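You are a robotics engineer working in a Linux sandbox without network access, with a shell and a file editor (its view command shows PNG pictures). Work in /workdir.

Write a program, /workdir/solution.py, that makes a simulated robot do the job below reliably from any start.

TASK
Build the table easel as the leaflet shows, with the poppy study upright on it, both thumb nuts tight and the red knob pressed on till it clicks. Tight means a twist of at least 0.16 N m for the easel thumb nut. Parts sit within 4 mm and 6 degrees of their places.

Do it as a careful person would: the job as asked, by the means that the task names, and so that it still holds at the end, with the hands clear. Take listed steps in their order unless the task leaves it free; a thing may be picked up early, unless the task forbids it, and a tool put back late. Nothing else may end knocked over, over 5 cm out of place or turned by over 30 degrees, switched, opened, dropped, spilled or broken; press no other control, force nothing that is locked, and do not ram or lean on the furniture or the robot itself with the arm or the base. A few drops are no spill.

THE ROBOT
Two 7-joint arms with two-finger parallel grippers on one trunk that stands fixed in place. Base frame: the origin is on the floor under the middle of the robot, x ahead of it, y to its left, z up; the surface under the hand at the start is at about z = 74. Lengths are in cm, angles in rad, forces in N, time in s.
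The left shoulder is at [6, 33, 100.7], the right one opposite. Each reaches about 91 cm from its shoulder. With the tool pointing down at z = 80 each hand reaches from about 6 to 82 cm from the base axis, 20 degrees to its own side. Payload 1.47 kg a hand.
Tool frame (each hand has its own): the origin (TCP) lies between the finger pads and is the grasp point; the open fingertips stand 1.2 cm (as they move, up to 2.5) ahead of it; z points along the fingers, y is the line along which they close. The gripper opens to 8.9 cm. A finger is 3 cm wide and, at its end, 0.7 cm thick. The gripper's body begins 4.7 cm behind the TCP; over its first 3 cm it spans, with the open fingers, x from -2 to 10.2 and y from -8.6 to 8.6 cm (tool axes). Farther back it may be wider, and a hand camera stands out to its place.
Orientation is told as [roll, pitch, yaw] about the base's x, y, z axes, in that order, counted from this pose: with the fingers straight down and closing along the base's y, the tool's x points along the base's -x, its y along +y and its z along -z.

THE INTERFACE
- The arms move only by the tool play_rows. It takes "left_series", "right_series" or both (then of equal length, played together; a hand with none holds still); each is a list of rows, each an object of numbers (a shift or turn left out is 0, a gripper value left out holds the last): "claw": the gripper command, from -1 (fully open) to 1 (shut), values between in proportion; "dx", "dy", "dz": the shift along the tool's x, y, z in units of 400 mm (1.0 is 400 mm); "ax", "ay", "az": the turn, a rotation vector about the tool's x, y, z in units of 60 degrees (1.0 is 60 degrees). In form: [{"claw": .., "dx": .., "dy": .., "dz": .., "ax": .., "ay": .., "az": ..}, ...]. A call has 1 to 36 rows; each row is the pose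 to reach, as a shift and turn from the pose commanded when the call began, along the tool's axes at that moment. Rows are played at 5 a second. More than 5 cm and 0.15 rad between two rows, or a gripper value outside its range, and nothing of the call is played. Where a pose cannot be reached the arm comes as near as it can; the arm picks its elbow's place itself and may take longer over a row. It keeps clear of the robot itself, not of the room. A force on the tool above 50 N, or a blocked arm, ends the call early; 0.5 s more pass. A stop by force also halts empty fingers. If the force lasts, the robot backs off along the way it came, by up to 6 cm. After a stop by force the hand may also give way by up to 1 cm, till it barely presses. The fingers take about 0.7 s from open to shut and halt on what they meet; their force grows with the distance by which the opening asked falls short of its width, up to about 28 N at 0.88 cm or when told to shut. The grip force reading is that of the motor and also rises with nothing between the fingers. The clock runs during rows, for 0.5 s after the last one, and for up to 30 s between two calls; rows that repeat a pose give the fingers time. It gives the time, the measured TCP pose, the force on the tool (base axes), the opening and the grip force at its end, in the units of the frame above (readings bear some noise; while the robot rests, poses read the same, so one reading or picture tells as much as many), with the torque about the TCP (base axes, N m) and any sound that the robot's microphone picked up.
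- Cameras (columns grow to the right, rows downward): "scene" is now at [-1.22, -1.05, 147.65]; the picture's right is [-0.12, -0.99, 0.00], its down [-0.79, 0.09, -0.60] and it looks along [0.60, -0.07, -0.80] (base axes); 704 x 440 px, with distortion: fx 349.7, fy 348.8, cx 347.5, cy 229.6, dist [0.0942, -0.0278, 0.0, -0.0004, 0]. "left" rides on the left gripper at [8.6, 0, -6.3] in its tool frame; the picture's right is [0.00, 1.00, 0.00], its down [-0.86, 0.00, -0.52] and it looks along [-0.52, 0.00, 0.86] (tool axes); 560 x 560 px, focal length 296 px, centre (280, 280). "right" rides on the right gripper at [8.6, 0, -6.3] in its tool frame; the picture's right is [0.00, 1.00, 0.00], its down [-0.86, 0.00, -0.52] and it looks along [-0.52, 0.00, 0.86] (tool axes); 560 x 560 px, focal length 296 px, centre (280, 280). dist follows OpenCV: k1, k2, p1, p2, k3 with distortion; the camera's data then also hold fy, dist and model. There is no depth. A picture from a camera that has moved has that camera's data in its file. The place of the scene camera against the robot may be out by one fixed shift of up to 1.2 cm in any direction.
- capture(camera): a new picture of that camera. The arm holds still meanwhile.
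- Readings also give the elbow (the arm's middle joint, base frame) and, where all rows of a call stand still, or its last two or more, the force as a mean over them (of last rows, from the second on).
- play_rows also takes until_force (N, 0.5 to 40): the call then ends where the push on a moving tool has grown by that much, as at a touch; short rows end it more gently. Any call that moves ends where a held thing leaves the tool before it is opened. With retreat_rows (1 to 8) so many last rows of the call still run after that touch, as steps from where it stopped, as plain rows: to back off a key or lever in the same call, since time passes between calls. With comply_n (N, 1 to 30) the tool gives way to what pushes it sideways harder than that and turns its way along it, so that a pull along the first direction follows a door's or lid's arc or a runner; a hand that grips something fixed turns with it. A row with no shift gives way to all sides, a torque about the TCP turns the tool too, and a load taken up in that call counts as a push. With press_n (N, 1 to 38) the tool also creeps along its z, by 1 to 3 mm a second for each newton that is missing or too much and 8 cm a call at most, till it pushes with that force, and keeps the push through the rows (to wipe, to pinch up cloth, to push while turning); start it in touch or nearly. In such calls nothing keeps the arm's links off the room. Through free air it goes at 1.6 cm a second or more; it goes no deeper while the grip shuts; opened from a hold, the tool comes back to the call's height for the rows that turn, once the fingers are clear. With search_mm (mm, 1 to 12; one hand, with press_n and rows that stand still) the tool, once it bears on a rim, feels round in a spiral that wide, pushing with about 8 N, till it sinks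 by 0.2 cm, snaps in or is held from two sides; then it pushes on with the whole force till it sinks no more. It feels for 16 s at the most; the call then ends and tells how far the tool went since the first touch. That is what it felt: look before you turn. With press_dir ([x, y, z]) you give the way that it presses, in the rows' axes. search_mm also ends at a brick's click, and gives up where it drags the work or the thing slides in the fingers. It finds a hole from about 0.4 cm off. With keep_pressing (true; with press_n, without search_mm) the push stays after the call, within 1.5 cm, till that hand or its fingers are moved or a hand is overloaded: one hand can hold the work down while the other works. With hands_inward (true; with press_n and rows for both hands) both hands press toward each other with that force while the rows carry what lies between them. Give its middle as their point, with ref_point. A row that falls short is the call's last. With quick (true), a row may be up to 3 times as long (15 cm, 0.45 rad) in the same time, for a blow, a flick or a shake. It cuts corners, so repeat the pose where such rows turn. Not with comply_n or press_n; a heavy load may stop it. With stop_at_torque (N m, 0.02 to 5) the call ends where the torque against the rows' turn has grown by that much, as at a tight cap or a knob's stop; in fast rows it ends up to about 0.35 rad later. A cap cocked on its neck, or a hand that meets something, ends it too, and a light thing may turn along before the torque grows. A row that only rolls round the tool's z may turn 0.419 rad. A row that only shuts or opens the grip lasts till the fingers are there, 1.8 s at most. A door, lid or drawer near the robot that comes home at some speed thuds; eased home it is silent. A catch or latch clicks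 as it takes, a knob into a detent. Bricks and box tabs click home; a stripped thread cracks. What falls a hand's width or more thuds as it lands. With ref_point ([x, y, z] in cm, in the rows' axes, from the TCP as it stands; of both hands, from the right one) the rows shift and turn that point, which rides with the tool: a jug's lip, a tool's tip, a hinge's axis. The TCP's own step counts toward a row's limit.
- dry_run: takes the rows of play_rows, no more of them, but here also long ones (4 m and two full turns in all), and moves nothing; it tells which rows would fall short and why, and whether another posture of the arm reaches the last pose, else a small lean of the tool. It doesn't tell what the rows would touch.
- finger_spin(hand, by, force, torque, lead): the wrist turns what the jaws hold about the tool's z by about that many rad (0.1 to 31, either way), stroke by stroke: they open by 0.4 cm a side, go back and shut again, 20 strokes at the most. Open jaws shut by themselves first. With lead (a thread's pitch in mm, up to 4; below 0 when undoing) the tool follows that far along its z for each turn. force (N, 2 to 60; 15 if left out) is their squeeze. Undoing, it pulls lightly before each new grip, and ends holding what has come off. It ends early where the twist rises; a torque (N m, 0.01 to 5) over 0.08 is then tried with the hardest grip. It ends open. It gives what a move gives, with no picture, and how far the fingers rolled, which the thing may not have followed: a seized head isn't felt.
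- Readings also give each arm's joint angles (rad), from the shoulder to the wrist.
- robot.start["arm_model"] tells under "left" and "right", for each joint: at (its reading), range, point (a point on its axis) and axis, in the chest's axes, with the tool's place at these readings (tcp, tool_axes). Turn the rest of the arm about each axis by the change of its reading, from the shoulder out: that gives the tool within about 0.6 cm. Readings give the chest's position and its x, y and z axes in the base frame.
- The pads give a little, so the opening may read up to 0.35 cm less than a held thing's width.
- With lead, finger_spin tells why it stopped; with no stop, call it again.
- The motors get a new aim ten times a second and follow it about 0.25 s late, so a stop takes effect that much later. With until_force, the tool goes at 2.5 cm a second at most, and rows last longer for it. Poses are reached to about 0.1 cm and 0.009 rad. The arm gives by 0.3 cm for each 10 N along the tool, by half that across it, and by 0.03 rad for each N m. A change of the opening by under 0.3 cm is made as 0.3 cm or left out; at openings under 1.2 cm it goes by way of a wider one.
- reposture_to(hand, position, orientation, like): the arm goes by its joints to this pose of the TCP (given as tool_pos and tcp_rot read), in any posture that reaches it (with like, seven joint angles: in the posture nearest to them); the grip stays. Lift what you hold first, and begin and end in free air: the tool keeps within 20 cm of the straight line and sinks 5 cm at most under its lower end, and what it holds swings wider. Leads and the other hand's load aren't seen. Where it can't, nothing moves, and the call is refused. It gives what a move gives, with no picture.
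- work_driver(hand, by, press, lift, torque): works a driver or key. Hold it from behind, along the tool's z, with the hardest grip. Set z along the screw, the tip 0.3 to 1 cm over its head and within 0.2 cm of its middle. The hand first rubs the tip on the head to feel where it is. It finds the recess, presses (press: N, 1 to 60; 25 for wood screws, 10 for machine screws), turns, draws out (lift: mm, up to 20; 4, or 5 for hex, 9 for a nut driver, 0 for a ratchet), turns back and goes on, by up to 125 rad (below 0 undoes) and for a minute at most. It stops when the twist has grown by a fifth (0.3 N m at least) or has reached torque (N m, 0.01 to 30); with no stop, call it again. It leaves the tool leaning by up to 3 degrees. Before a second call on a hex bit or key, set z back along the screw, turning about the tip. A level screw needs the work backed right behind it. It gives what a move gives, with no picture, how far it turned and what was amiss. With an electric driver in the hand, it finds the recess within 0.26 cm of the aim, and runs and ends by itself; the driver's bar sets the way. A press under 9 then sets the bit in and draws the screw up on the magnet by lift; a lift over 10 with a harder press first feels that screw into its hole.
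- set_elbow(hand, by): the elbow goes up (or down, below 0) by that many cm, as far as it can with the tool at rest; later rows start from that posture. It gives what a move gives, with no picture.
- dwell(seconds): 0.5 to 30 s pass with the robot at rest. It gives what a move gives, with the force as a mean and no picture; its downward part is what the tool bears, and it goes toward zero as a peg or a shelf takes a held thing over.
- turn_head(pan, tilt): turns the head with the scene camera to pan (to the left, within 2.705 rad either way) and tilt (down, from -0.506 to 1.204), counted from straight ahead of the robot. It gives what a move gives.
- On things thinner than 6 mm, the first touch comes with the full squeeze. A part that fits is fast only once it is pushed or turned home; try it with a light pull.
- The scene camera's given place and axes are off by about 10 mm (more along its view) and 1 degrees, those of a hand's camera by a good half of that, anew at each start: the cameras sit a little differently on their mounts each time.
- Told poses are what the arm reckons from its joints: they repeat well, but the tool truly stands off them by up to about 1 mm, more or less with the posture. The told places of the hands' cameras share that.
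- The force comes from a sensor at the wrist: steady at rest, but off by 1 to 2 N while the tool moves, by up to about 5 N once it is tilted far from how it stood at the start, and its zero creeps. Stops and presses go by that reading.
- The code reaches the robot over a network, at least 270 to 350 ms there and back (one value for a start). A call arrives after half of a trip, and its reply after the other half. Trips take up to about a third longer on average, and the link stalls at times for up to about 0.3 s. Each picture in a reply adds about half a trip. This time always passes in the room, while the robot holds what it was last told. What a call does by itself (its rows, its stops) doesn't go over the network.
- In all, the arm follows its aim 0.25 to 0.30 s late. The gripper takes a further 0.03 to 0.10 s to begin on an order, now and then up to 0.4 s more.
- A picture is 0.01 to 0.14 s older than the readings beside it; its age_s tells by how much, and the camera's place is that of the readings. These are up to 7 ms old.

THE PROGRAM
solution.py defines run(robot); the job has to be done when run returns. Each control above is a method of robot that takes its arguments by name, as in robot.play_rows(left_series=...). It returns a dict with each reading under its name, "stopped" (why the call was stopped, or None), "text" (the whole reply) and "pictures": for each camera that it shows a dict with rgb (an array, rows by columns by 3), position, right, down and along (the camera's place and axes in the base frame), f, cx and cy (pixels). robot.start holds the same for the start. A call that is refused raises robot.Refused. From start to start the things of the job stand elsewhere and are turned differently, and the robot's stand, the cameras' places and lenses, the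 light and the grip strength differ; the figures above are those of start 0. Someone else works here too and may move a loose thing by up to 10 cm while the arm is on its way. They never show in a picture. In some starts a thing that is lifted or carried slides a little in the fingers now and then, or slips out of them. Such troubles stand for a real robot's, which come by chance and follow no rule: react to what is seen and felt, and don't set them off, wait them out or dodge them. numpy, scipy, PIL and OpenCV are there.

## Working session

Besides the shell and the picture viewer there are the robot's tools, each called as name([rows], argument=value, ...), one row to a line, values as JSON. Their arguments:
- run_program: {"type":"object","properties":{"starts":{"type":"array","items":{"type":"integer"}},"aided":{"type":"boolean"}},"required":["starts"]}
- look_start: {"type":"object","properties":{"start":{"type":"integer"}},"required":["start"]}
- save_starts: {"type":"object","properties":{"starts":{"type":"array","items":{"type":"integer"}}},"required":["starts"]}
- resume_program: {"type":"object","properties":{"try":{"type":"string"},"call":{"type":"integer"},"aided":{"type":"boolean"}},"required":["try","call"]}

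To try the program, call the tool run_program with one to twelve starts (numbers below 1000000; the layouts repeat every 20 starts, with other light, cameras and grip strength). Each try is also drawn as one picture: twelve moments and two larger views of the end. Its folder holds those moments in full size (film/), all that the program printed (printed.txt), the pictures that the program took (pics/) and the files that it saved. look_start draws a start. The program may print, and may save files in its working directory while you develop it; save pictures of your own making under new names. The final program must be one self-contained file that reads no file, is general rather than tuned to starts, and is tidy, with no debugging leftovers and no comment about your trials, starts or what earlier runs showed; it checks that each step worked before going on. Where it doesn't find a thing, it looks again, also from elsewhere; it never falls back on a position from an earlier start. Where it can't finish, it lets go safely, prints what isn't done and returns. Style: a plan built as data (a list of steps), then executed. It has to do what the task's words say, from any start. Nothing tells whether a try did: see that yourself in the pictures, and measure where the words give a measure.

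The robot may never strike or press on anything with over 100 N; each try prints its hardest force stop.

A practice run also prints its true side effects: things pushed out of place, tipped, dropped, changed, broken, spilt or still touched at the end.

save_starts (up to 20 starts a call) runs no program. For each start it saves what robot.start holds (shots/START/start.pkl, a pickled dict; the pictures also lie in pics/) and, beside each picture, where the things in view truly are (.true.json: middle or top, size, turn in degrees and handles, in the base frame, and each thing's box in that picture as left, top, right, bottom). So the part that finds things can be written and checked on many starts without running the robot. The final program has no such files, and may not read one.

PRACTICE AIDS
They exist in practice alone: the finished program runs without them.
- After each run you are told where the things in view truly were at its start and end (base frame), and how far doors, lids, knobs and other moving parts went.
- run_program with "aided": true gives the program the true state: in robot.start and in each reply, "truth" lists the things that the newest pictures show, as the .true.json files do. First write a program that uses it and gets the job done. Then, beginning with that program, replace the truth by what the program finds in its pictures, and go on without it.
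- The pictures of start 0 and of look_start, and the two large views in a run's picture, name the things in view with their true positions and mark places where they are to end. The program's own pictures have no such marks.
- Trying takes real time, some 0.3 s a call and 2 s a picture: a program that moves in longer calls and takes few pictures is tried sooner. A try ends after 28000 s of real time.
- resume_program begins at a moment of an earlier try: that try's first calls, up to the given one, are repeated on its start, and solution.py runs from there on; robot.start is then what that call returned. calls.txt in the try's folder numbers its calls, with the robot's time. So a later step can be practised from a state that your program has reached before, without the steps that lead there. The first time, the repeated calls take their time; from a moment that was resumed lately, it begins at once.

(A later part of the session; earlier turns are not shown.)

```bash
cd /workdir; cat fake.py; echo ------; cat fdrop.py; ls v/scene*.pkl
```

```text
"""plans whole jobs against a kinematic stand-in for the robot, without pictures"""
from dev import *
import traceback
VERB=[0]; T0=[0.]
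def LOG(*a):
    if VERB[0]>1 or VERB[0] and a[0] in('grasp','clearing','relay','regrip','making room','hand over','base track','rehearsed','drag','seating','viewpoints','viewpoint failed:','====',"retire","TROUBLE"): print('   ',round(T0[0]),*[np.round(x,2).tolist() if isinstance(x,(float,np.ndarray,np.floating)) else x for x in a])
def SHOW(*a): return ''
exec(compile(source(),'all.py','exec')); open('all.py','w').write(source())
class Fake:
    class Refused(Exception): pass
    def __init__(s,start):
        s.start=start; s.state={k:v for k,v in start.items() if k not in('pictures','text')}; s.state['stopped']=None; s.state['text']=''; s.state['heard']='snap'; s.t=0; s.L={k:Linkage(start,k) for k in('left','right')}; s.short=0; s.hits=[]; s.risk=s.carry=0
    def put(s,side,T,q):
        s.state[side+'_tool_pos']=T[:3,3].copy(); s.state[side+'_tcp_rot']=Rotation.from_matrix(T[:3,:3]@DOWN).as_euler('xyz'); s.state[side+'_joint angles']=q; T0[0]=s.t; return dict(s.state)
    def hit(s,side,q,what):
        arm=s.b.arms[side=='right']; o=s.b.other(arm); things=[t for t in s.b.scene.things if t.guess and t is not arm.load and not(t.carrier is not None and t.carrier is arm.load)]
        tools=s.L[side].forward(q)[0]
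        for name,B in [(t.kind.name,t.shape.hull.at(t.T)) for t in things]+[('room',s.b.scene.room()),('other',o.boxes())]:
            g=min(arm.hand().gaps(tools,B).min(),s.L[side].gaps(q,B).min())
            if g<0.0: s.hits.append((what,name,round(float(g),2))); LOG('====','HIT',side,name,np.minimum(arm.hand().gaps(tools,B),s.L[side].gaps(q,B)).round(1))
    def reposture_to(s,hand,position,orientation,like):
        s.hit(hand,np.linspace(s.state[hand+'_joint angles'],like,30),'swing')
        arm=s.b.arms[hand=='right']
        if arm.load: s.risk+=s.b.exposure(arm,np.linspace(arm.joints,like,10)).mean()*(1.1+seconds(np.array(like),arm.joints)); s.carry+=1.1+seconds(np.array(like),arm.joints)
        s.t+=1.1+seconds(np.array(like),np.array(s.state[hand+'_joint angles']))
        return s.put(hand,pose(position,Rotation.from_euler('xyz',orientation).as_matrix()@DOWN),np.array(like))
    def play_rows(s,until_force=None,**k):
        side='left' if 'left_series' in k else 'right'; arm=s.b.arms[side=='right']; q=arm.joints[None]; rows=k[side+'_series']; s.t+=1+.2*len(rows)
        for r in rows:
            T=arm.aim@from_twist(np.array([r[c] for c in('dx','dy','dz','ax','ay','az')])*np.repeat([40,PI/3],3)); q,ok=s.L[side].follow(q,T[None])
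            if not ok[0]: s.short+=1; print('      row falls short',side,T[:3,3].round(1),q.round(2)); break
        if 'claw' in r: s.state[side+'_opening']=max(4.45*(1-r['claw']),s.width if r['claw']>.99 else 0)
        return s.put(side,T,q[0])
    def finger_spin(s,hand,**k): s.t+=150; return {**s.state,'stopped':'torque asked for','fingers rolled':37}
class FB(Builder):
    def look(s,*arms): s.robot.t+=.4*len(arms); return []
    def still_there(s,*a): return True
    def examine(s,*a): return 1,True
    def check_base(s): return []
    def screw_down(s,step,stance): s.watch(step,step.gates[-1],stance); s.line_up(step,step.gates[-1],stance); s.robot.t+=150; return True
    def grasp(s,thing,stance): s.robot.width=stance.grip.width; return super().grasp(thing,stance)
def job(n):
    r=Fake(load(n)); b=r.b=FB(r); b.robot=r; sc=b.scene; sc.measure=lambda views,things,*a,**k:[[] for t in things]; sc.confirms=lambda *a:True
    M,th,sc.bare,sc.top,sc.near_edge=pickle.load(open(f'v/scene{n}.pkl','rb'))
    for t,(name,T) in zip(sc.things,th): assert t.kind.name==name; t.set(T)
    sc.base.guess=Guess(sc.base.T); sc.base.offset=SAME
    t0=time.time(); events=[]
    sh=b.take_up
    def take_up(thing,*a): events.append(thing.kind.name); return sh(thing,*a)
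    b.take_up=take_up; mr=b.make_room; b.make_room=lambda:(events.append('['),mr(),events.append(']')); ho=b.hand_over; b.hand_over=lambda *a:(events.append('HAND'),ho(*a))[1]
    dr=b.drag
    def drag(track): events.append('DRAG'); return dr(track)
    b.drag=drag
    try:
        for step in PLAN: LOG('====',step.name); b.do(step)
        res='ok'
    except (Trouble,Impasse) as e:
        res=f'{step.name}: {e}'
        if VERB[0]: traceback.print_exc(limit=-3)
    print(n,res,'| site',np.round(b.site,2) if b.site is not None else None,'t',round(r.t),'cpu',round(time.time()-t0),'short',r.short,'risk %.0f/%.0f'%(r.risk,r.carry),r.hits,events,flush=True)
    return b
def plot(b,label=''):
    S=5; im=np.full((100*S,130*S,3),255,np.uint8); P=lambda c:np.int32(np.c_[(55-c[:,1])*S,(105-c[:,0])*S])
    ii,jj=np.nonzero(b.scene.bare); pts=P(np.c_[Chart.ORIGIN[0]+ii*.3,Chart.ORIGIN[1]+jj*.3]); ok=((pts>=0)&(pts<(130*S-2,100*S-2))).all(1)
    for d in((0,0),(0,1),(1,0),(1,1)): im[pts[ok,1]+d[0],pts[ok,0]+d[1]]=225
    for t in b.scene.known():
        for c in t.shape.hull.at(t.T).corners(): cv2.polylines(im,[cv2.convexHull(P(c))],True,(0,0,200) if t.carrier else (150,60,0),1,cv2.LINE_AA)
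        if not t.carrier: cv2.putText(im,t.kind.name[:4],tuple(P(t.T[None,:3,3])[0]+(4,-4)),0,.35,(0,0,0),1)
    for a in b.arms:
        for c in a.boxes().corners(): cv2.polylines(im,[cv2.convexHull(P(c))],True,(0,170,0),1,cv2.LINE_AA)
    cv2.putText(im,label,(5,15),0,.5,(0,0,0),1); return im
if __name__=='__main__':
    a=sys.argv[1:]; VERB[0]=a.count('-v'); a=[int(x) for x in a if x!='-v']
    for n in a or [n for n in range(20) if os.path.exists(f'v/scene{n}.pkl')]: b=job(n); cv2.imwrite(f'v/fk{n}.png',plot(b,str(n)))
------
"""fake planner: each kind is dropped in each way of lying, near its place or near its seat, just before its step"""
from fake import *
import copy
def trial(n,only,reps):
    r=Fake(load(n)); b=r.b=FB(r); b.robot=r; sc=b.scene; sc.measure=lambda views,things,*a,**k:[[] for t in things]; sc.confirms=lambda *a:True
    M,th,sc.bare,sc.top,sc.near_edge=pickle.load(open(f'v/scene{n}.pkl','rb'))
    for t,(name,T) in zip(sc.things,th): t.set(T)
    rnd=np.random.default_rng(n); seen=set(); b.survey=lambda *a:[]; sc.review=lambda *a:None
    for step in PLAN:
        kind=KINDS[step.kind]
        if step.kind not in seen and step.kind not in('base','study') and (not only or step.kind in only):
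            seen.add(step.kind)
            for k,rest in list(enumerate(kind.rests))*reps:
                saved=[(t.carrier,t.guess and copy.copy(t.guess),t.offset,t.seat,t.level,t.exit) for t in sc.things],dict(b.built),dict(r.state)
                th=[t for t in sc.loose() if t.kind is kind][0]; p=moved(th.T,kind.middle) if rnd.random()<.7 else sc.base.T[:3,3]; sig=3.
                while 1:
                    T=shift(*(p[:2]+rnd.normal(size=2)*sig),TABLE)@turn(Z,rnd.uniform(0,7))@rest; sig*=1.03
                    if not kind.shape.body.at(T).touch(sc.boxes([th]),0.02) and moved(T,kind.middle)[0]>sc.near_edge+1: break
                th.set(T,level=False); t0=time.time(); s0=r.t; ev=[]; at=th.T[:2,3].round(); r.hits=[]
                ho=b.hand_over; b.hand_over=lambda *a:(ev.append('H'),ho(*a))[1]
                sd=b.set_down; b.set_down=lambda a,s:(ev.append(a.load.kind.name[:3]),sd(a,s))
                try: b.do(step); res='ok'
                except Impasse as e: res=str(e)
                del b.hand_over,b.set_down
                print(n,step.kind,k,at,res,ev,r.hits or '','t',round(r.t-s0),'cpu',round(time.time()-t0),flush=True)
                for t,s in zip(sc.things,saved[0]): t.carrier,t.guess,t.offset,t.seat,t.level,t.exit=s
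                b.built=saved[1]; r.state=saved[2]
                for a in b.arms: a.read(r.state); a.aim=a.tool; a.load=None; a.engaged=False
        b.do(step)
    b.stand_down()
VERB[0]=2*sys.argv.count('-v'); trial(int(sys.argv[1]),[a for a in sys.argv[2:] if a!='-v'],1)
v/scene0.pkl
v/scene1.pkl
v/scene10.pkl
v/scene11.pkl
v/scene12.pkl
v/scene14.pkl
v/scene15.pkl
v/scene16.pkl
v/scene17.pkl
v/scene18.pkl
v/scene19.pkl
v/scene2.pkl
v/scene3.pkl
v/scene4.pkl
v/scene5.pkl
v/scene6.pkl
v/scene7.pkl
v/scene8.pkl
v/scene9.pkl
```

```bash
cd /workdir; cat x_stress.py; cat devrun.py; cat logger.py; cat sl.sh
```

```text
# development only: fault injection, to practise the recovery (never part of the final program)
ODDS = dict(pin=0.35, washer=0.4, nut=0.35, study=0.5, clamp=0.4, knob=0.5, pot=0.35, beaker=0.35,
            brace=0.15, upright=0.25, mast=0.3, rail=0.3, ledge=0.25)
_RND = []; _DROPPED = set()
def rnd():
    if not _RND: _RND.append(np.random.default_rng(int(abs(np.sum(_START["pictures"]["left"]["rgb"][::7, ::7].astype(int))))))
    return _RND[0]
def drop(arm, how):
    LOG("INJECT drop", arm.load.kind.name, how, arm.load.T[:3, 3])
    name = arm.load.kind.name; _DROPPED.add(arm.load)
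    arm.play([arm.aim], min(arm.grip.width + 1.0, WIDE_OPEN))
    raise Trouble(f"the {name} slipped out of the fingers")
_take = Handler.take
def take(self, thing, stance):
    arm = stance.arm; arm.doomed = False
    if thing in _DROPPED or rnd().random() > ODDS[thing.kind.name]: return _take(self, thing, stance)
    if rnd().random() < 0.33:
        ok = _take(self, thing, stance); arm.doomed = ok; return ok
    way = thing.exit
    if not self.grasp(thing, stance): return False
    arm.move(pose(unit(way)) @ arm.aim, pose(way * rnd().uniform(0.37, 1)) @ arm.aim)
    drop(arm, "lift")
Handler.take = take
_swing = Arm.swing
def swing(self, q, goal=None):
    if self.load and getattr(self, "doomed", False):
        self.doomed = False
        _swing(self, self.joints + rnd().uniform(0.1, 0.7) * (q - self.joints))
        drop(self, "swing")
    return _swing(self, q, goal)
Arm.swing = swing
def _cap(self, other):
    if _ROBOT[0].t > 3300: raise Impasse("dev time limit")
    v = _capture(self, other); v.call = _ROBOT[0].n; return v
Arm.capture = _cap
_save = save_state
def save_state(b, name):
    with contextlib.suppress(ValueError): _save(b, name)
_do = Builder.do
def do(self, step):
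    sc = self.scene
    mine = [t for t in sc.movable() if t.kind.name == step.kind]
    if mine and rnd().random() < 0.1:
        t = mine[0]
        for _ in range(50):
            a, r = rnd().uniform(0, 2 * PI), rnd().uniform(2, 10); m = pose(moved(t.T, t.kind.middle))
            T = shift(r * np.cos(a), r * np.sin(a), 0) @ m @ turn(Z, rnd().uniform(-0.4, 0.4)) @ inv(m) @ t.T
            if not t.shape.hull.at(T).touch(sc.boxes([t]), 1.5) and T[0, 3] < 75:
                LOG("INJECT shift", step.kind, t.T[:3, 3], T[:3, 3]); t.set(T); break
    try: _do(self, step)
    except Impasse as e:
        LOG("STRESS FAIL", step.name, e); print("failed:", step.name, e)
        if step.kind in ("base", "upright", "ledge", "mast", "rail") or "dev time" in str(e): raise
        self.stand_down()
        for t in [t for t in sc.every(step.kind) if not t.carrier and (not t.guess or not t.level)][:1]: sc.things.remove(t)
        self.built[step.name] = sc.base
Builder.do = do
# development harness, appended to the sources by mk.py
import pickle, time, traceback, os
_F = open("dbg.txt", "w"); _ROBOT = [None]; _N = [0]
def _fmt(x):
    if isinstance(x, np.ndarray): return np.array2string(x, precision=3, suppress_small=True, max_line_width=300).replace("\n", "")
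    if isinstance(x, (float, np.floating)): return f"{x:.3f}"
    if isinstance(x, (tuple, list)): return "[" + " ".join(map(_fmt, x)) + "]"
    return str(x)
def LOG(*a):
    r = _ROBOT[0]; _F.write(f"{r.n:4d} {r.t:6.1f} " + " ".join(map(_fmt, a)) + "\n"); _F.flush()
def SHOW(views, sightings):
    _N[0] += 1
    out = []
    for v in views:
        out.append((v.call, [(s.linearise([])[0].astype('f4'), s.miss.astype('f4'), s.trust.astype('f4')) for s in sightings if s.view is v and len(s)]))
    with open("show.pkl", "ab") as f: pickle.dump((_N[0], out), f)
    return f"#{_N[0]}"
_capture = Arm.capture
def _cap(self, other):
    if _ROBOT[0].t > 2700: raise Impasse("dev time limit")
    v = _capture(self, other); v.call = _ROBOT[0].n; return v
Arm.capture = _cap
def save_state(b, name):
    sc = b.scene; ref = lambda c: None if c is None else ('base' if c is sc.base else c.side)
    st = dict(things=[(ref(t.carrier), None if t.guess is None else (t.guess.T, t.guess.nominal), t.offset, t.seat) for t in sc.things],
              top=sc.top, bare=sc.bare, edge=sc.near_edge, site=b.site, built={k: sc.things.index(t) for k, t in b.built.items()},
              mounts=[a.mount.T for a in b.arms], model={**{k: _START[k] for k in ("arm_model", "chest position", "chest axes")}},
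              pos=[_ROBOT[0].last[s + "_tool_pos"] for s in ("left", "right")], call=_ROBOT[0].n)
    pickle.dump(st, open(f"state_{name.replace(' ', '_')}.pkl", "wb")); LOG("STATE", name)
def load_state(b, st):
    sc = b.scene
    for t, (c, g, o, seat) in zip(sc.things, st["things"]):
        t.carrier = sc.base if c == 'base' else None; t.offset = o; t.seat = seat
        if g is not None: t.guess = Guess(g[1]); t.guess.T = g[0]
    sc.top, sc.bare, sc.near_edge, b.site = st["top"], st["bare"], st["edge"], st["site"]
    sc.rate_cells()
    b.built = {k: sc.things[i] for k, i in st["built"].items()}
    for a, T in zip(b.arms, st["mounts"]): a.mount.T = T if abs(T[:3, 3]).max() > 5 else CAMERA @ T
def run(robot):
    global _START
    robot = _ROBOT[0] = Logged(robot); st = None
    if RESUME:
        st = pickle.load(open(RESUME, "rb")); robot.start = {**st["model"], **robot.start}; robot.n = st["call"]
        robot.start["pictures"] = {s: dict(position=[0, 0, 0], right=X, down=Y, along=Z) for s in ("left", "right")}
    _START = robot.start
    b = Builder(robot); done = None
    try:
        if st: load_state(b, st)
        else: b.take_stock(); save_state(b, "stock")
        for step in PLAN:
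            if step.name in b.built: continue
            LOG("==== STEP", step.name)
            b.do(step); done = step.name; save_state(b, step.name)
            if step.name == UNTIL: break
    except (Trouble, Impasse) as e:
        LOG("GAVE UP", traceback.format_exc()); print("trouble:", e)
    except Exception as e:
        LOG("CRASH", traceback.format_exc()); print("crash:", repr(e))
    if not UNTIL:
        try: b.stand_down()
        except Exception as e: LOG("CRASH", traceback.format_exc()); print("crash:", repr(e))
    print("done up to", done, "t", robot.t, "wall", round(time.time() - robot.t0))
import pickle, time, os
class Logged:
    """development only: records every call"""
    def __init__(s, robot):
        s.r = robot; s.start = robot.start; s.Refused = robot.Refused; s.n = 0; s.t = robot.start.get("time_s", 0); s.t0 = time.time()
        s.last = robot.start; s.f = open("log.pkl", "wb"); s.put("start", {}, robot.start)
    def put(s, name, k, o):
        if isinstance(o, dict):
            o = dict(o); o["pictures"] = {c: {a: b for a, b in p.items() if a != "rgb"} for c, p in (o.get("pictures") or {}).items()}
        pickle.dump((s.n, name, k, o), s.f); s.f.flush()
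    def __getattr__(s, name):
        f = getattr(s.r, name)
        def g(**k):
            s.n += 1
            try: o = f(**k)
            except s.Refused as e:
                s.put(name, k, str(e)); raise
            s.t = o.get("time_s", s.t); s.put(name, k, o)
            if "left_tool_pos" in o: s.last = o
            return o
        return g
#!/bin/bash
# event list of runs
for r in "$@"; do echo "== $r"; grep -E "INJECT|STRESS|TROUBLE|GAVE UP|CRASH|found again|missed|hand over|making room|review:|clearing" runs/$r/dbg.txt | cut -c1-130 | awk '{k=$0; sub(/^ *[0-9]+ +[0-9.]+ /,"",k); if (k!=p) print; p=k}'; done
```

```bash
cd /workdir; cat > fdrop2.py <<'E'
"""fake planner: parts are dropped in each way of lying, close beside other things"""
from fake import *
import copy
def trial(n,only,reps,tight):
    r=Fake(load(n)); b=r.b=FB(r); b.robot=r; sc=b.scene; sc.measure=lambda views,things,*a,**k:[[] for t in things]; sc.confirms=lambda *a:True
    M,th,sc.bare,sc.top,sc.near_edge=pickle.load(open(f'v/scene{n}.pkl','rb'))
    for t,(name,T) in zip(sc.things,th): t.set(T)
    rnd=np.random.default_rng(n); seen=set(); b.survey=lambda *a:[]; sc.review=lambda *a:None
    for step in PLAN:
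        kind=KINDS[step.kind]
        if step.kind not in seen and step.kind not in('base','study') and (not only or step.kind in only):
            seen.add(step.kind)
            for k,rest in list(enumerate(kind.rests))*reps:
                saved=[(t.carrier,t.guess and copy.copy(t.guess),t.offset,t.seat,t.level,t.exit) for t in sc.things],dict(b.built),dict(r.state),b.site
                th=[t for t in sc.loose() if t.kind is kind][0]; p0=moved(th.T,kind.middle); sig=4.; near=rnd.random()<tight
                p=p0+rnd.random()*(sc.base.T[:3,3]-p0)
                while 1:
                    T=shift(*(p[:2]+rnd.normal(size=2)*sig),TABLE)@turn(Z,rnd.uniform(0,7))@rest; sig=min(sig*1.02,14)
                    g=kind.shape.body.at(T).clearance(sc.boxes([th])).min()
                    if 0.02<g<(1.2 if near else 9) and sc.near_edge+1<moved(T,kind.middle)[0]<80: break
                th.set(T,level=False); t0=time.time(); s0=r.t; ev=[]; at=moved(th.T,kind.middle)[:2].round(); r.hits=[]
                ho=b.hand_over; b.hand_over=lambda *a:(ev.append('H'),ho(*a))[1]
                sd=b.set_down; b.set_down=lambda a,s:(ev.append(a.load.kind.name[:3]),sd(a,s))
                try: b.do(step); res='ok'
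                except Impasse as e:
                    res='FAIL '+str(e); b.stand_down(); res+=' HOLDING'*any(a.load for a in b.arms)
                del b.hand_over,b.set_down
                print(n,step.kind,k,at,round(g,1),res,ev[:9],r.hits or '','t',round(r.t-s0),'cpu',round(time.time()-t0),flush=True)
                for t,s in zip(sc.things,saved[0]):
                    t.carrier,t.guess,t.offset,t.seat,t.level,t.exit=s; t.tried.clear(); t.misses.clear()
                    if not t.carrier: t.makeshifts=t.kind.makeshifts(t.T)
                b.built=saved[1]; r.state=saved[2]; b.site=saved[3]; b.unchecked=None
                for a in b.arms: a.read(r.state); a.aim=a.tool; a.load=None; a.engaged=False
            if only and seen>=set(only): return
        b.do(step)
VERB[0]=2*sys.argv.count('-v'); a=[x for x in sys.argv[1:] if x!='-v']; trial(int(a[0]),a[3:],int(a[1]),float(a[2]))
E
time (printf "%s\n" 18 3 | xargs -P2 -I{} sh -c 'timeout 500 python3 fdrop2.py {} 4 0.7 nut > v/fd{}.txt 2>&1'); cat v/fd18.txt v/fd3.txt | cut -c1-200
```

```text
      row falls short left [ 62.8 -12.4  98.4] [[ 0.73  1.05 -0.06  0.45 -0.07  1.5   0.7 ]]
18 nut 0 [ 46. -20.] 0.4 ok []  t 176 cpu 1
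18 nut 1 [ 59. -20.] 0.3 ok []  t 186 cpu 1
18 nut 2 [ 50. -20.] 1.0 FAIL the nut can be neither set down nor handed over HOLDING ['H', 'H', 'H', 'H', 'H', 'H', 'H', 'H', 'H']  t 36 cpu 3
18 nut 0 [ 44. -17.] 2.4 ok []  t 176 cpu 1
18 nut 1 [ 53. -25.] 1.3 ok ['nut']  t 204 cpu 2
18 nut 2 [ 46. -19.] 0.4 FAIL the nut can be neither set down nor handed over HOLDING ['H', 'H', 'H', 'H', 'H', 'H', 'H', 'H', 'H']  t 37 cpu 3
18 nut 0 [ 49. -20.] 0.3 ok ['nut']  t 201 cpu 2
18 nut 1 [ 45. -16.] 1.1 ok ['nut']  t 214 cpu 2
18 nut 2 [ 70. -19.] 0.0 ok ['H', 'H', 'H', 'nut']  t 217 cpu 4
18 nut 0 [ 51. -19.] 0.1 ok []  t 184 cpu 2
18 nut 1 [59. -0.] 0.7 ok ['nut']  t 207 cpu 2
18 nut 2 [ 46. -25.] 0.2 ok ['nut']  t 214 cpu 3
3 nut 0 [ 40. -32.] 0.9 ok []  t 182 cpu 1
3 nut 1 [36. -6.] 0.5 ok ['nut']  t 210 cpu 2
3 nut 2 [ 49. -21.] 1.4 FAIL the nut can be neither set down nor handed over HOLDING ['H', 'H', 'H', 'H', 'H', 'H', 'H', 'H', 'H']  t 34 cpu 3
3 nut 0 [ 53. -23.] 3.0 ok []  t 182 cpu 1
3 nut 1 [ 47. -40.] 3.0 ok ['nut']  t 209 cpu 2
3 nut 2 [ 57. -19.] 0.9 FAIL the nut can be neither set down nor handed over HOLDING ['H', 'H', 'H', 'H', 'H', 'H', 'H', 'H', 'H']  t 37 cpu 3
3 nut 0 [ 45. -20.] 0.0 ok ['nut']  t 209 cpu 2
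3 nut 1 [ 40. -21.] 0.6 ok ['nut']  t 213 cpu 5
3 nut 2 [ 59. -18.] 0.1 FAIL the nut can be neither set down nor handed over HOLDING ['H', 'H', 'H', 'H', 'H', 'H', 'H', 'H', 'H']  t 38 cpu 3
3 nut 0 [ 56. -29.] 0.7 ok ['nut']  t 209 cpu 2
3 nut 1 [ 48. -21.] 1.3 ok ['nut']  t 206 cpu 2
3 nut 2 [ 46. -22.] 1.6 FAIL the nut can be neither set down nor handed over HOLDING ['H', 'H', 'H', 'H', 'H', 'H', 'H', 'H', 'H']  t 35 cpu 3
real	0m56.586s
user	1m39.089s
sys	0m1.456s
```

```bash
cd /workdir; python3 - <<'E'
from ed import sub
s=open('src/i_handle.py').read()
a=s.index("    def putting(self"); b=s.index("    def hand_over(self")
s=s[:a]+'''    def placing(self, thing, rest, nows, laters, keep_out):
        """A stance, if there is one, for leaving a thing in a holder or in a way of lying with one
        of the wishes in nows, such that one of those in laters can take it up again."""
        turns, things = thing.kind.turns, self.scene.boxes([thing])
        spots, size = self.spots(thing, keep_out, rest), 24 if len(turns) < 8 else 4
        batches = [spots[first:first + size] for first in range(0, 16 * size, size)]
        for batch in filter(None, [self.scene.free_slots(thing)] + batches):
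            parts = np.array([T @ spin for T in batch for spin in turns])
            puts, again = self.stances(nows, self.ABOVE @ parts, thing.LIFT, things), {}
            for s in self.stances(laters, parts, thing.LIFT, things)[::-1] if puts else []:
                again[s.tag // len(turns)] = s.cost + laters[s.arm, s.grip]
            options = [(s.cost + nows[s.arm, s.grip] + again[s.tag // len(turns)], s)
                       for s in puts if s.tag // len(turns) in again]
            if options:
                return min(options, key=lambda option: option[0])[1]
        return None

    def putting(self, thing, nows, laters, keep_out):
        """The same for the usual way of lying. If none of nows can set it down so, it is left in a
        way from which other grips can turn it into that, in one go or else in two."""
        kind, rests = thing.kind, thing.kind.rests[:1]
        if kind.suited(nows, *rests):
            return self.placing(thing, *rests, nows, laters, keep_out)
        for _ in range(2):
            laters = kind.suited(self.wishes(kind), *rests)
            rests = [rest for rest in kind.rests if kind.suited(laters, rest)]
            for rest in [rest for rest in rests if kind.suited(nows, rest)]:
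                stance = self.placing(thing, rest, nows, laters, keep_out)
                if stance:
                    return stance
        return None

'''+s[b:]
open('src/i_handle.py','w').write(s)
sub('i_handle.py','"""Free places for a thing in holders and on the table, the likeliest to serve first."""','"""Free places for a thing on the table, the likeliest to serve first."""')
sub('i_handle.py','return scene.free_slots(thing) + list(poses[order[free[order]]])','return list(poses[order[free[order]]])')
sub('i_handle.py','''            nows = {wish: s.cost for wish, s in sorted(picks.items(), key=lambda p: p[1].cost)[:8]}
''','''            ranked = sorted(picks, key=lambda wish: picks[wish].cost)
            regular = [wish for wish in ranked if wish[1] in usual]
            nows = {wish: picks[wish].cost for wish in ranked[:8] + regular[:4]}
''')
sub('i_handle.py','''    def clear(self, boxes, waiting=()):''','''    def lay_down(self, arm):
        """Leaves a load that cannot be set down properly just as it hangs in the hand."""
        if arm.load:
            thing, nows = arm.load, {(arm, self.held(arm)): 0}
            rest = thing.kind.resting(pose(axes=DOWN) @ thing.local)
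            stance = self.placing(thing, rest, nows, nows, Boxes())
            if stance:
                self.set_down(arm, stance)

    def clear(self, boxes, waiting=()):''')
sub('f_parts.py','''        self.rests = []
        for T in self.lies:
            corners = self.shape.body.at(T).corners().reshape(-1, 3)
            middle = (corners.min(0) + corners.max(0)) / 2
            self.rests.append(shift(-middle[0], -middle[1], -corners[:, 2].min()) @ T)
''','''        self.rests = [self.resting(T) for T in self.lies]
''')
sub('f_parts.py','''    def makeshifts(self, T):''','''    def resting(self, T):
        """The pose with the axes of T in which it rests squarely over the origin."""
        corners = self.shape.body.at(T).corners().reshape(-1, 3)
        middle = (corners.min(0) + corners.max(0)) / 2
        return shift(-middle[0], -middle[1], -corners[:, 2].min()) @ T

    def makeshifts(self, T):''')
sub('f_parts.py','''    def suited(self, wishes, rest):
        """Those of the wishes (arm, grip) that come from above when it lies in that way."""
        return {(arm, grip): cost for (arm, grip), cost in wishes.items()
                if (rest @ np.array(self.turns) @ grip.T)[:, 2, 2].min() < -0.4}
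''','''    def suited(self, wishes, *rests):
        """Those of the wishes (arm, grip) that come from above when it lies in one of the ways."""
        poses = np.reshape([rest @ spin for rest in rests for spin in self.turns], (-1, 4, 4))
        return {(arm, grip): cost for (arm, grip), cost in wishes.items()
                if ((poses @ grip.T)[:, 2, 2] < -0.4).any()}
''')
sub('j_build.py','''        for action, arm in itertools.product((self.empty_hand, self.retire), self.arms):
''','''        actions = self.empty_hand, self.lay_down, self.retire
        for action, arm in itertools.product(actions, self.arms):
''')
E
time (printf "%s\n" 18 3 | xargs -P2 -I{} sh -c 'timeout 500 python3 fdrop2.py {} 4 0.7 nut > v/fd{}.txt 2>&1'); cat v/fd18.txt v/fd3.txt | cut -c1-200
```

```text
      row falls short left [ 62.8 -12.4  98.4] [[ 0.73  1.05 -0.06  0.45 -0.07  1.5   0.7 ]]
18 nut 0 [ 46. -20.] 0.4 ok []  t 176 cpu 1
18 nut 1 [ 59. -20.] 0.3 ok []  t 186 cpu 1
18 nut 2 [ 50. -20.] 1.0 ok ['nut']  t 216 cpu 2
18 nut 0 [ 44. -17.] 2.4 ok []  t 175 cpu 1
18 nut 1 [ 53. -25.] 1.3 ok ['nut']  t 207 cpu 2
18 nut 2 [ 46. -19.] 0.4 ok ['nut']  t 226 cpu 3
18 nut 0 [ 49. -20.] 0.3 ok ['nut']  t 199 cpu 2
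18 nut 1 [ 45. -16.] 1.1 ok ['nut']  t 221 cpu 2
18 nut 2 [ 70. -19.] 0.0 ok ['nut']  t 221 cpu 3
18 nut 0 [ 51. -19.] 0.1 ok []  t 186 cpu 1
18 nut 1 [59. -0.] 0.7 ok ['nut']  t 212 cpu 2
18 nut 2 [ 46. -25.] 0.2 ok ['nut']  t 214 cpu 3
3 nut 0 [ 40. -32.] 0.9 ok []  t 182 cpu 1
3 nut 1 [36. -6.] 0.5 ok ['nut']  t 210 cpu 2
3 nut 2 [ 49. -21.] 1.4 ok ['nut']  t 222 cpu 3
3 nut 0 [ 53. -23.] 3.0 ok []  t 181 cpu 1
      row falls short right [ 44.6 -39.7  83.6] [[ 2.03  0.07 -2.13  2.51  2.95 -0.07  0.31]]
      row falls short right [ 44.6 -39.7  83.6] [[ 2.03  0.07 -2.13  2.51  2.95 -0.07  0.31]]
      row falls short right [ 44.6 -39.7  83.6] [[ 2.03  0.07 -2.13  2.51  2.95 -0.07  0.31]]
      row falls short right [ 44.6 -39.7  83.6] [[ 2.03  0.07 -2.13  2.51  2.95 -0.07  0.31]]
      row falls short right [ 44.6 -39.7  83.6] [[ 2.03  0.07 -2.13  2.51  2.95 -0.07  0.31]]
      row falls short right [ 44.6 -39.7  83.6] [[ 2.03  0.07 -2.13  2.51  2.95 -0.07  0.31]]
      row falls short right [ 44.6 -39.7  83.6] [[ 2.03  0.07 -2.13  2.51  2.95 -0.07  0.31]]
      row falls short right [ 44.6 -39.7  83.6] [[ 2.03  0.07 -2.13  2.51  2.95 -0.07  0.31]]
      row falls short right [ 44.6 -39.7  83.6] [[ 2.03  0.07 -2.13  2.51  2.95 -0.07  0.31]]
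      row falls short right [ 44.6 -39.7  83.6] [[ 2.03  0.07 -2.13  2.51  2.95 -0.07  0.31]]
      row falls short right [ 44.6 -39.7  83.6] [[ 2.03  0.07 -2.13  2.51  2.95 -0.07  0.31]]
      row falls short right [ 44.6 -39.7  83.6] [[ 2.03  0.07 -2.13  2.51  2.95 -0.07  0.31]]
      row falls short right [ 44.6 -39.7  83.6] [[ 2.03  0.07 -2.13  2.51  2.95 -0.07  0.31]]
      row falls short right [ 44.6 -39.7  83.6] [[ 2.03  0.07 -2.13  2.51  2.95 -0.07  0.31]]
      row falls short right [ 44.6 -39.7  83.6] [[ 2.03  0.07 -2.13  2.51  2.95 -0.07  0.31]]
      row falls short right [ 44.6 -39.7  83.6] [[ 2.03  0.07 -2.13  2.51  2.95 -0.07  0.31]]
      row falls short right [ 44.6 -39.7  83.6] [[ 2.03  0.07 -2.13  2.51  2.95 -0.07  0.31]]
      row falls short right [ 44.6 -39.7  83.6] [[ 2.03  0.07 -2.13  2.51  2.95 -0.07  0.31]]
      row falls short right [ 44.6 -39.7  83.6] [[ 2.03  0.07 -2.13  2.51  2.95 -0.07  0.31]]
      row falls short right [ 44.6 -39.7  83.6] [[ 2.03  0.07 -2.13  2.51  2.95 -0.07  0.31]]
      row falls short right [ 44.6 -39.7  83.6] [[ 2.03  0.07 -2.13  2.51  2.95 -0.07  0.31]]
      row falls short right [ 44.6 -39.7  83.6] [[ 2.03  0.07 -2.13  2.51  2.95 -0.07  0.31]]
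      row falls short right [ 44.6 -39.7  83.6] [[ 2.03  0.07 -2.13  2.51  2.95 -0.07  0.31]]
      row falls short right [ 44.6 -39.7  83.6] [[ 2.03  0.07 -2.13  2.51  2.95 -0.07  0.31]]
      row falls short right [ 44.6 -39.7  83.6] [[ 2.03  0.07 -2.13  2.51  2.95 -0.07  0.31]]
      row falls short right [ 44.6 -39.7  83.6] [[ 2.03  0.07 -2.13  2.51  2.95 -0.07  0.31]]
      row falls short right [ 44.6 -39.7  83.6] [[ 2.03  0.07 -2.13  2.51  2.95 -0.07  0.31]]
      row falls short right [ 44.6 -39.7  83.6] [[ 2.03  0.07 -2.13  2.51  2.95 -0.07  0.31]]
      row falls short right [ 44.6 -39.7  83.6] [[ 2.03  0.07 -2.13  2.51  2.95 -0.07  0.31]]
      row falls short right [ 44.6 -39.7  83.6] [[ 2.03  0.07 -2.13  2.51  2.95 -0.07  0.31]]
      row falls short right [ 44.6 -39.7  83.6] [[ 2.03  0.07 -2.13  2.51  2.95 -0.07  0.31]]
      row falls short right [ 44.6 -39.7  83.6] [[ 2.03  0.07 -2.13  2.51  2.95 -0.07  0.31]]
      row falls short right [ 44.6 -39.7  83.6] [[ 2.03  0.07 -2.13  2.51  2.95 -0.07  0.31]]
      row falls short right [ 44.6 -39.7  83.6] [[ 2.03  0.07 -2.13  2.51  2.95 -0.07  0.31]]
      row falls short right [ 44.6 -39.7  83.6] [[ 2.03  0.07 -2.13  2.51  2.95 -0.07  0.31]]
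      row falls short right [ 44.6 -39.7  83.6] [[ 2.03  0.07 -2.13  2.51  2.95 -0.07  0.31]]
      row falls short right [ 44.6 -39.7  83.6] [[ 2.03  0.07 -2.13  2.51  2.95 -0.07  0.31]]
      row falls short right [ 44.6 -39.7  83.6] [[ 2.03  0.07 -2.13  2.51  2.95 -0.07  0.31]]
      row falls short right [ 44.6 -39.7  83.6] [[ 2.03  0.07 -2.13  2.51  2.95 -0.07  0.31]]
      row falls short right [ 44.6 -39.7  83.6] [[ 2.03  0.07 -2.13  2.51  2.95 -0.07  0.31]]
      row falls short right [ 44.6 -39.7  83.6] [[ 2.03  0.07 -2.13  2.51  2.95 -0.07  0.31]]
      row falls short right [ 44.6 -39.7  83.6] [[ 2.03  0.07 -2.13  2.51  2.95 -0.07  0.31]]
      row falls short right [ 44.6 -39.7  83.6] [[ 2.03  0.07 -2.13  2.51  2.95 -0.07  0.31]]
      row falls short right [ 44.6 -39.7  83.6] [[ 2.03  0.07 -2.13  2.51  2.95 -0.07  0.31]]
      row falls short right [ 44.6 -39.7  83.6] [[ 2.03  0.07 -2.13  2.51  2.95 -0.07  0.31]]
3 nut 1 [ 47. -40.] 3.0 FAIL the nut could not be taken up []  t 1984 cpu 47
3 nut 2 [ 57. -19.] 0.9 ok ['nut']  t 217 cpu 2
3 nut 0 [ 45. -20.] 0.0 ok ['nut']  t 208 cpu 2
3 nut 1 [ 40. -21.] 0.6 ok ['nut']  t 222 cpu 3
3 nut 2 [ 59. -18.] 0.1 ok ['nut']  t 218 cpu 2
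3 nut 0 [ 56. -29.] 0.7 ok ['nut']  t 208 cpu 2
3 nut 1 [ 48. -21.] 1.3 ok ['nut']  t 207 cpu 2
3 nut 2 [ 46. -22.] 1.6 ok ['nut']  t 219 cpu 3
real	1m31.033s
user	2m5.103s
sys	0m3.924s
```

```bash
cd /workdir; python3 - <<'E'
from ed import sub
sub('i_handle.py','''            regular = [wish for wish in ranked if wish[1] in usual]
''','''            limit = picks[ranked[0]].cost + 2.5
            regular = [wish for wish in ranked if wish[1] in usual and picks[wish].cost < limit]
''')
E
cat > fd.sh <<'E'
#!/bin/bash
# fd.sh REPS TIGHT "LAYOUTS" kinds...
cd /workdir; R=$1; T=$2; L=$3; shift 3
printf "%s\n" $L | xargs -P2 -I{} sh -c "python3 fdrop2.py {} $R $T $* 2>&1 | grep -v 'falls short' > v/fd{}.txt"
for n in $L; do cat v/fd$n.txt; done > v/fd_all.txt
E
chmod +x fd.sh; time ./fd.sh 2 0.5 "3 18"; cut -c1-190 v/fd_all.txt | grep -v " ok " ; wc -l v/fd_all.txt
```

```text
3 pot 2 [ 65. -21.] 2.6 FAIL there is no clear way for the left arm ['H', 'pot']  t 69 cpu 12
3 pot 2 [ 61. -21.] 2.4 FAIL there is no clear way for the left arm ['H', 'pot']  t 74 cpu 15
18 knob 0 [ 62. -20.] 0.9 FAIL no hand can get at the knob []  t 6 cpu 4
136 v/fd_all.txt
real	3m25.728s
user	5m56.940s
sys	0m4.762s
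```

```bash
cd /workdir; cut -c1-150 v/fd_all.txt | grep -E "'H'|\(" ; (./fd.sh 2 0.5 "0 1 5 7 9 11 14 16" > /dev/null 2>&1; cut -c1-190 v/fd_all.txt | grep -v " ok "; wc -l v/fd_all.txt; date)
```

```text
3 ledge 1 [55. 27.] 3.0 ok ['H']  t 57 cpu 1
3 ledge 2 [54.  5.] 0.9 ok ['H']  t 60 cpu 2
3 ledge 3 [ 66. -19.] 0.9 ok ['H']  t 60 cpu 2
3 ledge 1 [59.  6.] 2.2 ok ['H']  t 73 cpu 3
3 ledge 2 [52.  1.] 0.1 ok ['H']  t 60 cpu 2
3 ledge 3 [57.  5.] 0.6 ok ['H']  t 50 cpu 2
3 mast 1 [63. 12.] 0.8 ok ['H']  t 57 cpu 2
3 mast 1 [49.  7.] 3.0 ok ['H']  t 68 cpu 4
3 rail 1 [36. -3.] 0.6 ok ['H']  t 69 cpu 3
3 rail 1 [44. 12.] 1.1 ok ['H']  t 75 cpu 3
3 clamp 1 [71.  6.] 0.0 ok ['H']  t 62 cpu 5
3 clamp 1 [73. 14.] 3.0 ok ['H']  t 56 cpu 2
3 clamp 5 [69. 20.] 3.0 ok ['H']  t 50 cpu 2
3 pot 2 [ 65. -21.] 2.6 FAIL there is no clear way for the left arm ['H', 'pot']  t 69 cpu 12
3 pot 2 [ 61. -21.] 2.4 FAIL there is no clear way for the left arm ['H', 'pot']  t 74 cpu 15
3 beaker 2 [ 40. -21.] 0.1 ok ['H']  t 55 cpu 3
3 beaker 2 [ 30. -33.] 1.0 ok ['H']  t 61 cpu 4
18 ledge 1 [40. -3.] 0.2 ok ['H']  t 59 cpu 1
18 ledge 2 [47.  3.] 2.1 ok ['H']  t 60 cpu 2
18 ledge 3 [39. -2.] 2.5 ok ['H']  t 64 cpu 2
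18 ledge 1 [43. -2.] 0.9 ok ['H']  t 68 cpu 3
18 ledge 2 [49. -0.] 0.5 ok ['H']  t 56 cpu 2
18 ledge 3 [42.  4.] 0.6 ok ['H']  t 52 cpu 2
18 mast 1 [47. -1.] 0.5 ok ['H', 'H', 'mas']  t 92 cpu 2
18 mast 1 [ 33. -11.] 0.8 ok ['H']  t 63 cpu 3
18 rail 1 [34. 11.] 3.0 ok ['H']  t 70 cpu 2
18 rail 1 [45.  5.] 3.0 ok ['H']  t 63 cpu 2
18 clamp 1 [58.  2.] 1.2 ok ['H']  t 59 cpu 1
18 clamp 1 [62. 24.] 3.0 ok ['H']  t 66 cpu 2
18 pot 1 [ 64. -22.] 0.1 ok ['pot'] [('swing', 'pot', -0.23)] t 73 cpu 3
18 pot 2 [ 66. -21.] 0.4 ok ['H']  t 60 cpu 4
18 pot 2 [ 56. -35.] 1.1 ok ['H']  t 60 cpu 4
18 beaker 2 [ 43. -48.] 3.0 ok ['H', 'H', 'bea']  t 81 cpu 4
18 beaker 2 [ 43. -43.] 3.0 ok ['H', 'H', 'bea']  t 81 cpu 5
Still running in the background as job /tmp/bash_jobs.1000/87c01b5798d2 (pid 18754).
```

```bash
cd /workdir; cut -c1-190 v/fd_all.txt | grep -v " ok "; wc -l v/fd_all.txt; grep "(" v/fd_all.txt | cut -c1-200
```

```text
1 knob 0 [ 65. -10.] 0.2 FAIL no hand can get at the knob []  t 7 cpu 7
5 ledge 2 [41.  3.] 0.9 FAIL the right arm cannot make way HOLDING ['H', 'led', 'led']  t 47 cpu 67
7 clamp 0 [ 67. -11.] 1.0 FAIL no hand can get at the clamp []  t 6 cpu 4
7 clamp 1 [67. -5.] 0.5 FAIL no hand can get at the clamp []  t 6 cpu 4
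9 upright 1 [70. -4.] 0.1 FAIL the upright can be neither set down nor handed over ['H', 'H', 'H', 'H', 'H', 'H', 'H', 'H', 'H']  t 44 cpu 3
9 mast 1 [53.  8.] 0.3 FAIL no hand can get at the mast []  t 6 cpu 2
9 mast 0 [55.  9.] 0.5 FAIL no hand can get at the mast []  t 6 cpu 2
9 knob 1 [68. -1.] 1.1 FAIL no hand can get at the knob []  t 7 cpu 3
11 ledge 0 [79. 19.] 0.5 FAIL no hand can get at the ledge []  t 6 cpu 2
11 mast 1 [70.  1.] 1.3 FAIL no hand can get at the mast []  t 11 cpu 2
11 mast 1 [ 43. -11.] 0.0 FAIL the right arm cannot make way HOLDING ['H', 'H', 'mas', 'mas', 'mas', 'mas', 'mas', 'mas', 'mas']  t 52 cpu 42
16 mast 0 [55.  5.] 0.1 FAIL no hand can get at the mast []  t 7 cpu 2
544 v/fd_all.txt
1 clamp 4 [51.  0.] 0.0 ok ['cla', 'cla'] [('swing', 'other', -0.24)] t 98 cpu 3
16 knob 2 [ 65. -38.] 0.5 ok ['kno', 'kno'] [('swing', 'clamp', -0.09)] t 85 cpu 3
```

```bash
cd /workdir; grep -c "'H'" v/fd_all.txt; python3 - <<'E'
s=open('fdrop2.py').read()
s=s.replace("""                try: b.do(step); res='ok'
""","""                if os.environ.get('DUMP'): pickle.dump(([(None if t.carrier is None else 'base',t.guess,t.offset,t.seat,t.level) for t in sc.things],{k:sc.things.index(t) for k,t in b.built.items()},dict(r.state),b.site,copy.deepcopy(b.random),step.name),open('v/_case%d.pkl'%n,'wb'))
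                try: b.do(step); res='ok'
""").replace("""res='FAIL '+str(e);""","""os.environ.get('DUMP') and os.rename('v/_case%d.pkl'%n,'v/case_%d_%s_%d_%d.pkl'%(n,step.kind,k,at[0])); res='FAIL '+str(e);""")
open('fdrop2.py','w').write(s)
open('fcase.py','w').write('''"""replays a dumped planner case"""
from fake import *
def case(f):
    n=int(f.split('_')[1]); r=Fake(load(n)); b=r.b=FB(r); b.robot=r; sc=b.scene; sc.measure=lambda views,things,*a,**k:[[] for t in things]; sc.confirms=lambda *a:True
    M,th,sc.bare,sc.top,sc.near_edge=pickle.load(open(f'v/scene{n}.pkl','rb')); b.survey=lambda *a:[]; sc.review=lambda *a:None
    things,built,r.state,b.site,b.random,name=pickle.load(open(f,'rb'))
    for t,(c,g,o,seat,level) in zip(sc.things,things): t.carrier,t.guess,t.offset,t.seat,t.level=c and sc.base,g,o,seat,level
    for t in sc.things:
        if not t.carrier: t.makeshifts=t.kind.makeshifts(t.T)
    b.built={k:sc.things[i] for k,i in built.items()}; b.work_room=b.WORK_ROOM.at(flat(*b.site))
    for a in b.arms: a.read(r.state); a.aim=a.tool
    return b,next(s for s in PLAN if s.name==name)
if __name__=='__main__':
    VERB[0]=sys.argv.count('-v'); ims=[]
    for f in [a for a in sys.argv[1:] if a!='-v']:
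        b,step=case(f); t0=time.time(); first=plot(b,f)
        try: b.do(step); res='ok'
        except Impasse as e: res='FAIL '+str(e)
        print(f,res,b.robot.hits,'t',round(b.robot.t),'cpu',round(time.time()-t0),flush=True); ims.append(plot(b,f+' '+res) if 'get at' not in res else first)
    tile(ims,'v/s.png',2000)
''')
E
export DUMP=1; timeout 570 ./fd.sh 2 0.5 "3 5 11 9"; cut -c1-190 v/fd_all.txt | grep -v " ok "; ls v/case_*
```

```text
127
3 pot 2 [ 65. -21.] 2.6 FAIL there is no clear way for the left arm ['H', 'pot']  t 69 cpu 11
3 pot 2 [ 61. -21.] 2.4 FAIL there is no clear way for the left arm ['H', 'pot']  t 74 cpu 18
5 ledge 2 [41.  3.] 0.9 FAIL the right arm cannot make way HOLDING ['H', 'led', 'led']  t 47 cpu 90
11 ledge 0 [79. 19.] 0.5 FAIL no hand can get at the ledge []  t 6 cpu 2
11 mast 1 [70.  1.] 1.3 FAIL no hand can get at the mast []  t 11 cpu 2
11 mast 1 [ 43. -11.] 0.0 FAIL the right arm cannot make way HOLDING ['H', 'H', 'mas', 'mas', 'mas', 'mas', 'mas', 'mas', 'mas']  t 52 cpu 46
9 upright 1 [70. -4.] 0.1 FAIL the upright can be neither set down nor handed over ['H', 'H', 'H', 'H', 'H', 'H', 'H', 'H', 'H']  t 44 cpu 3
9 mast 1 [53.  8.] 0.3 FAIL no hand can get at the mast []  t 6 cpu 2
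9 mast 0 [55.  9.] 0.5 FAIL no hand can get at the mast []  t 6 cpu 2
9 knob 1 [68. -1.] 1.1 FAIL no hand can get at the knob []  t 7 cpu 4
v/case_11_ledge_0_79.pkl
v/case_11_mast_1_43.pkl
v/case_11_mast_1_70.pkl
v/case_3_pot_2_61.pkl
v/case_3_pot_2_65.pkl
v/case_5_ledge_2_41.pkl
v/case_9_knob_1_68.pkl
v/case_9_mast_0_55.pkl
v/case_9_mast_1_53.pkl
v/case_9_upright_1_70.pkl
```

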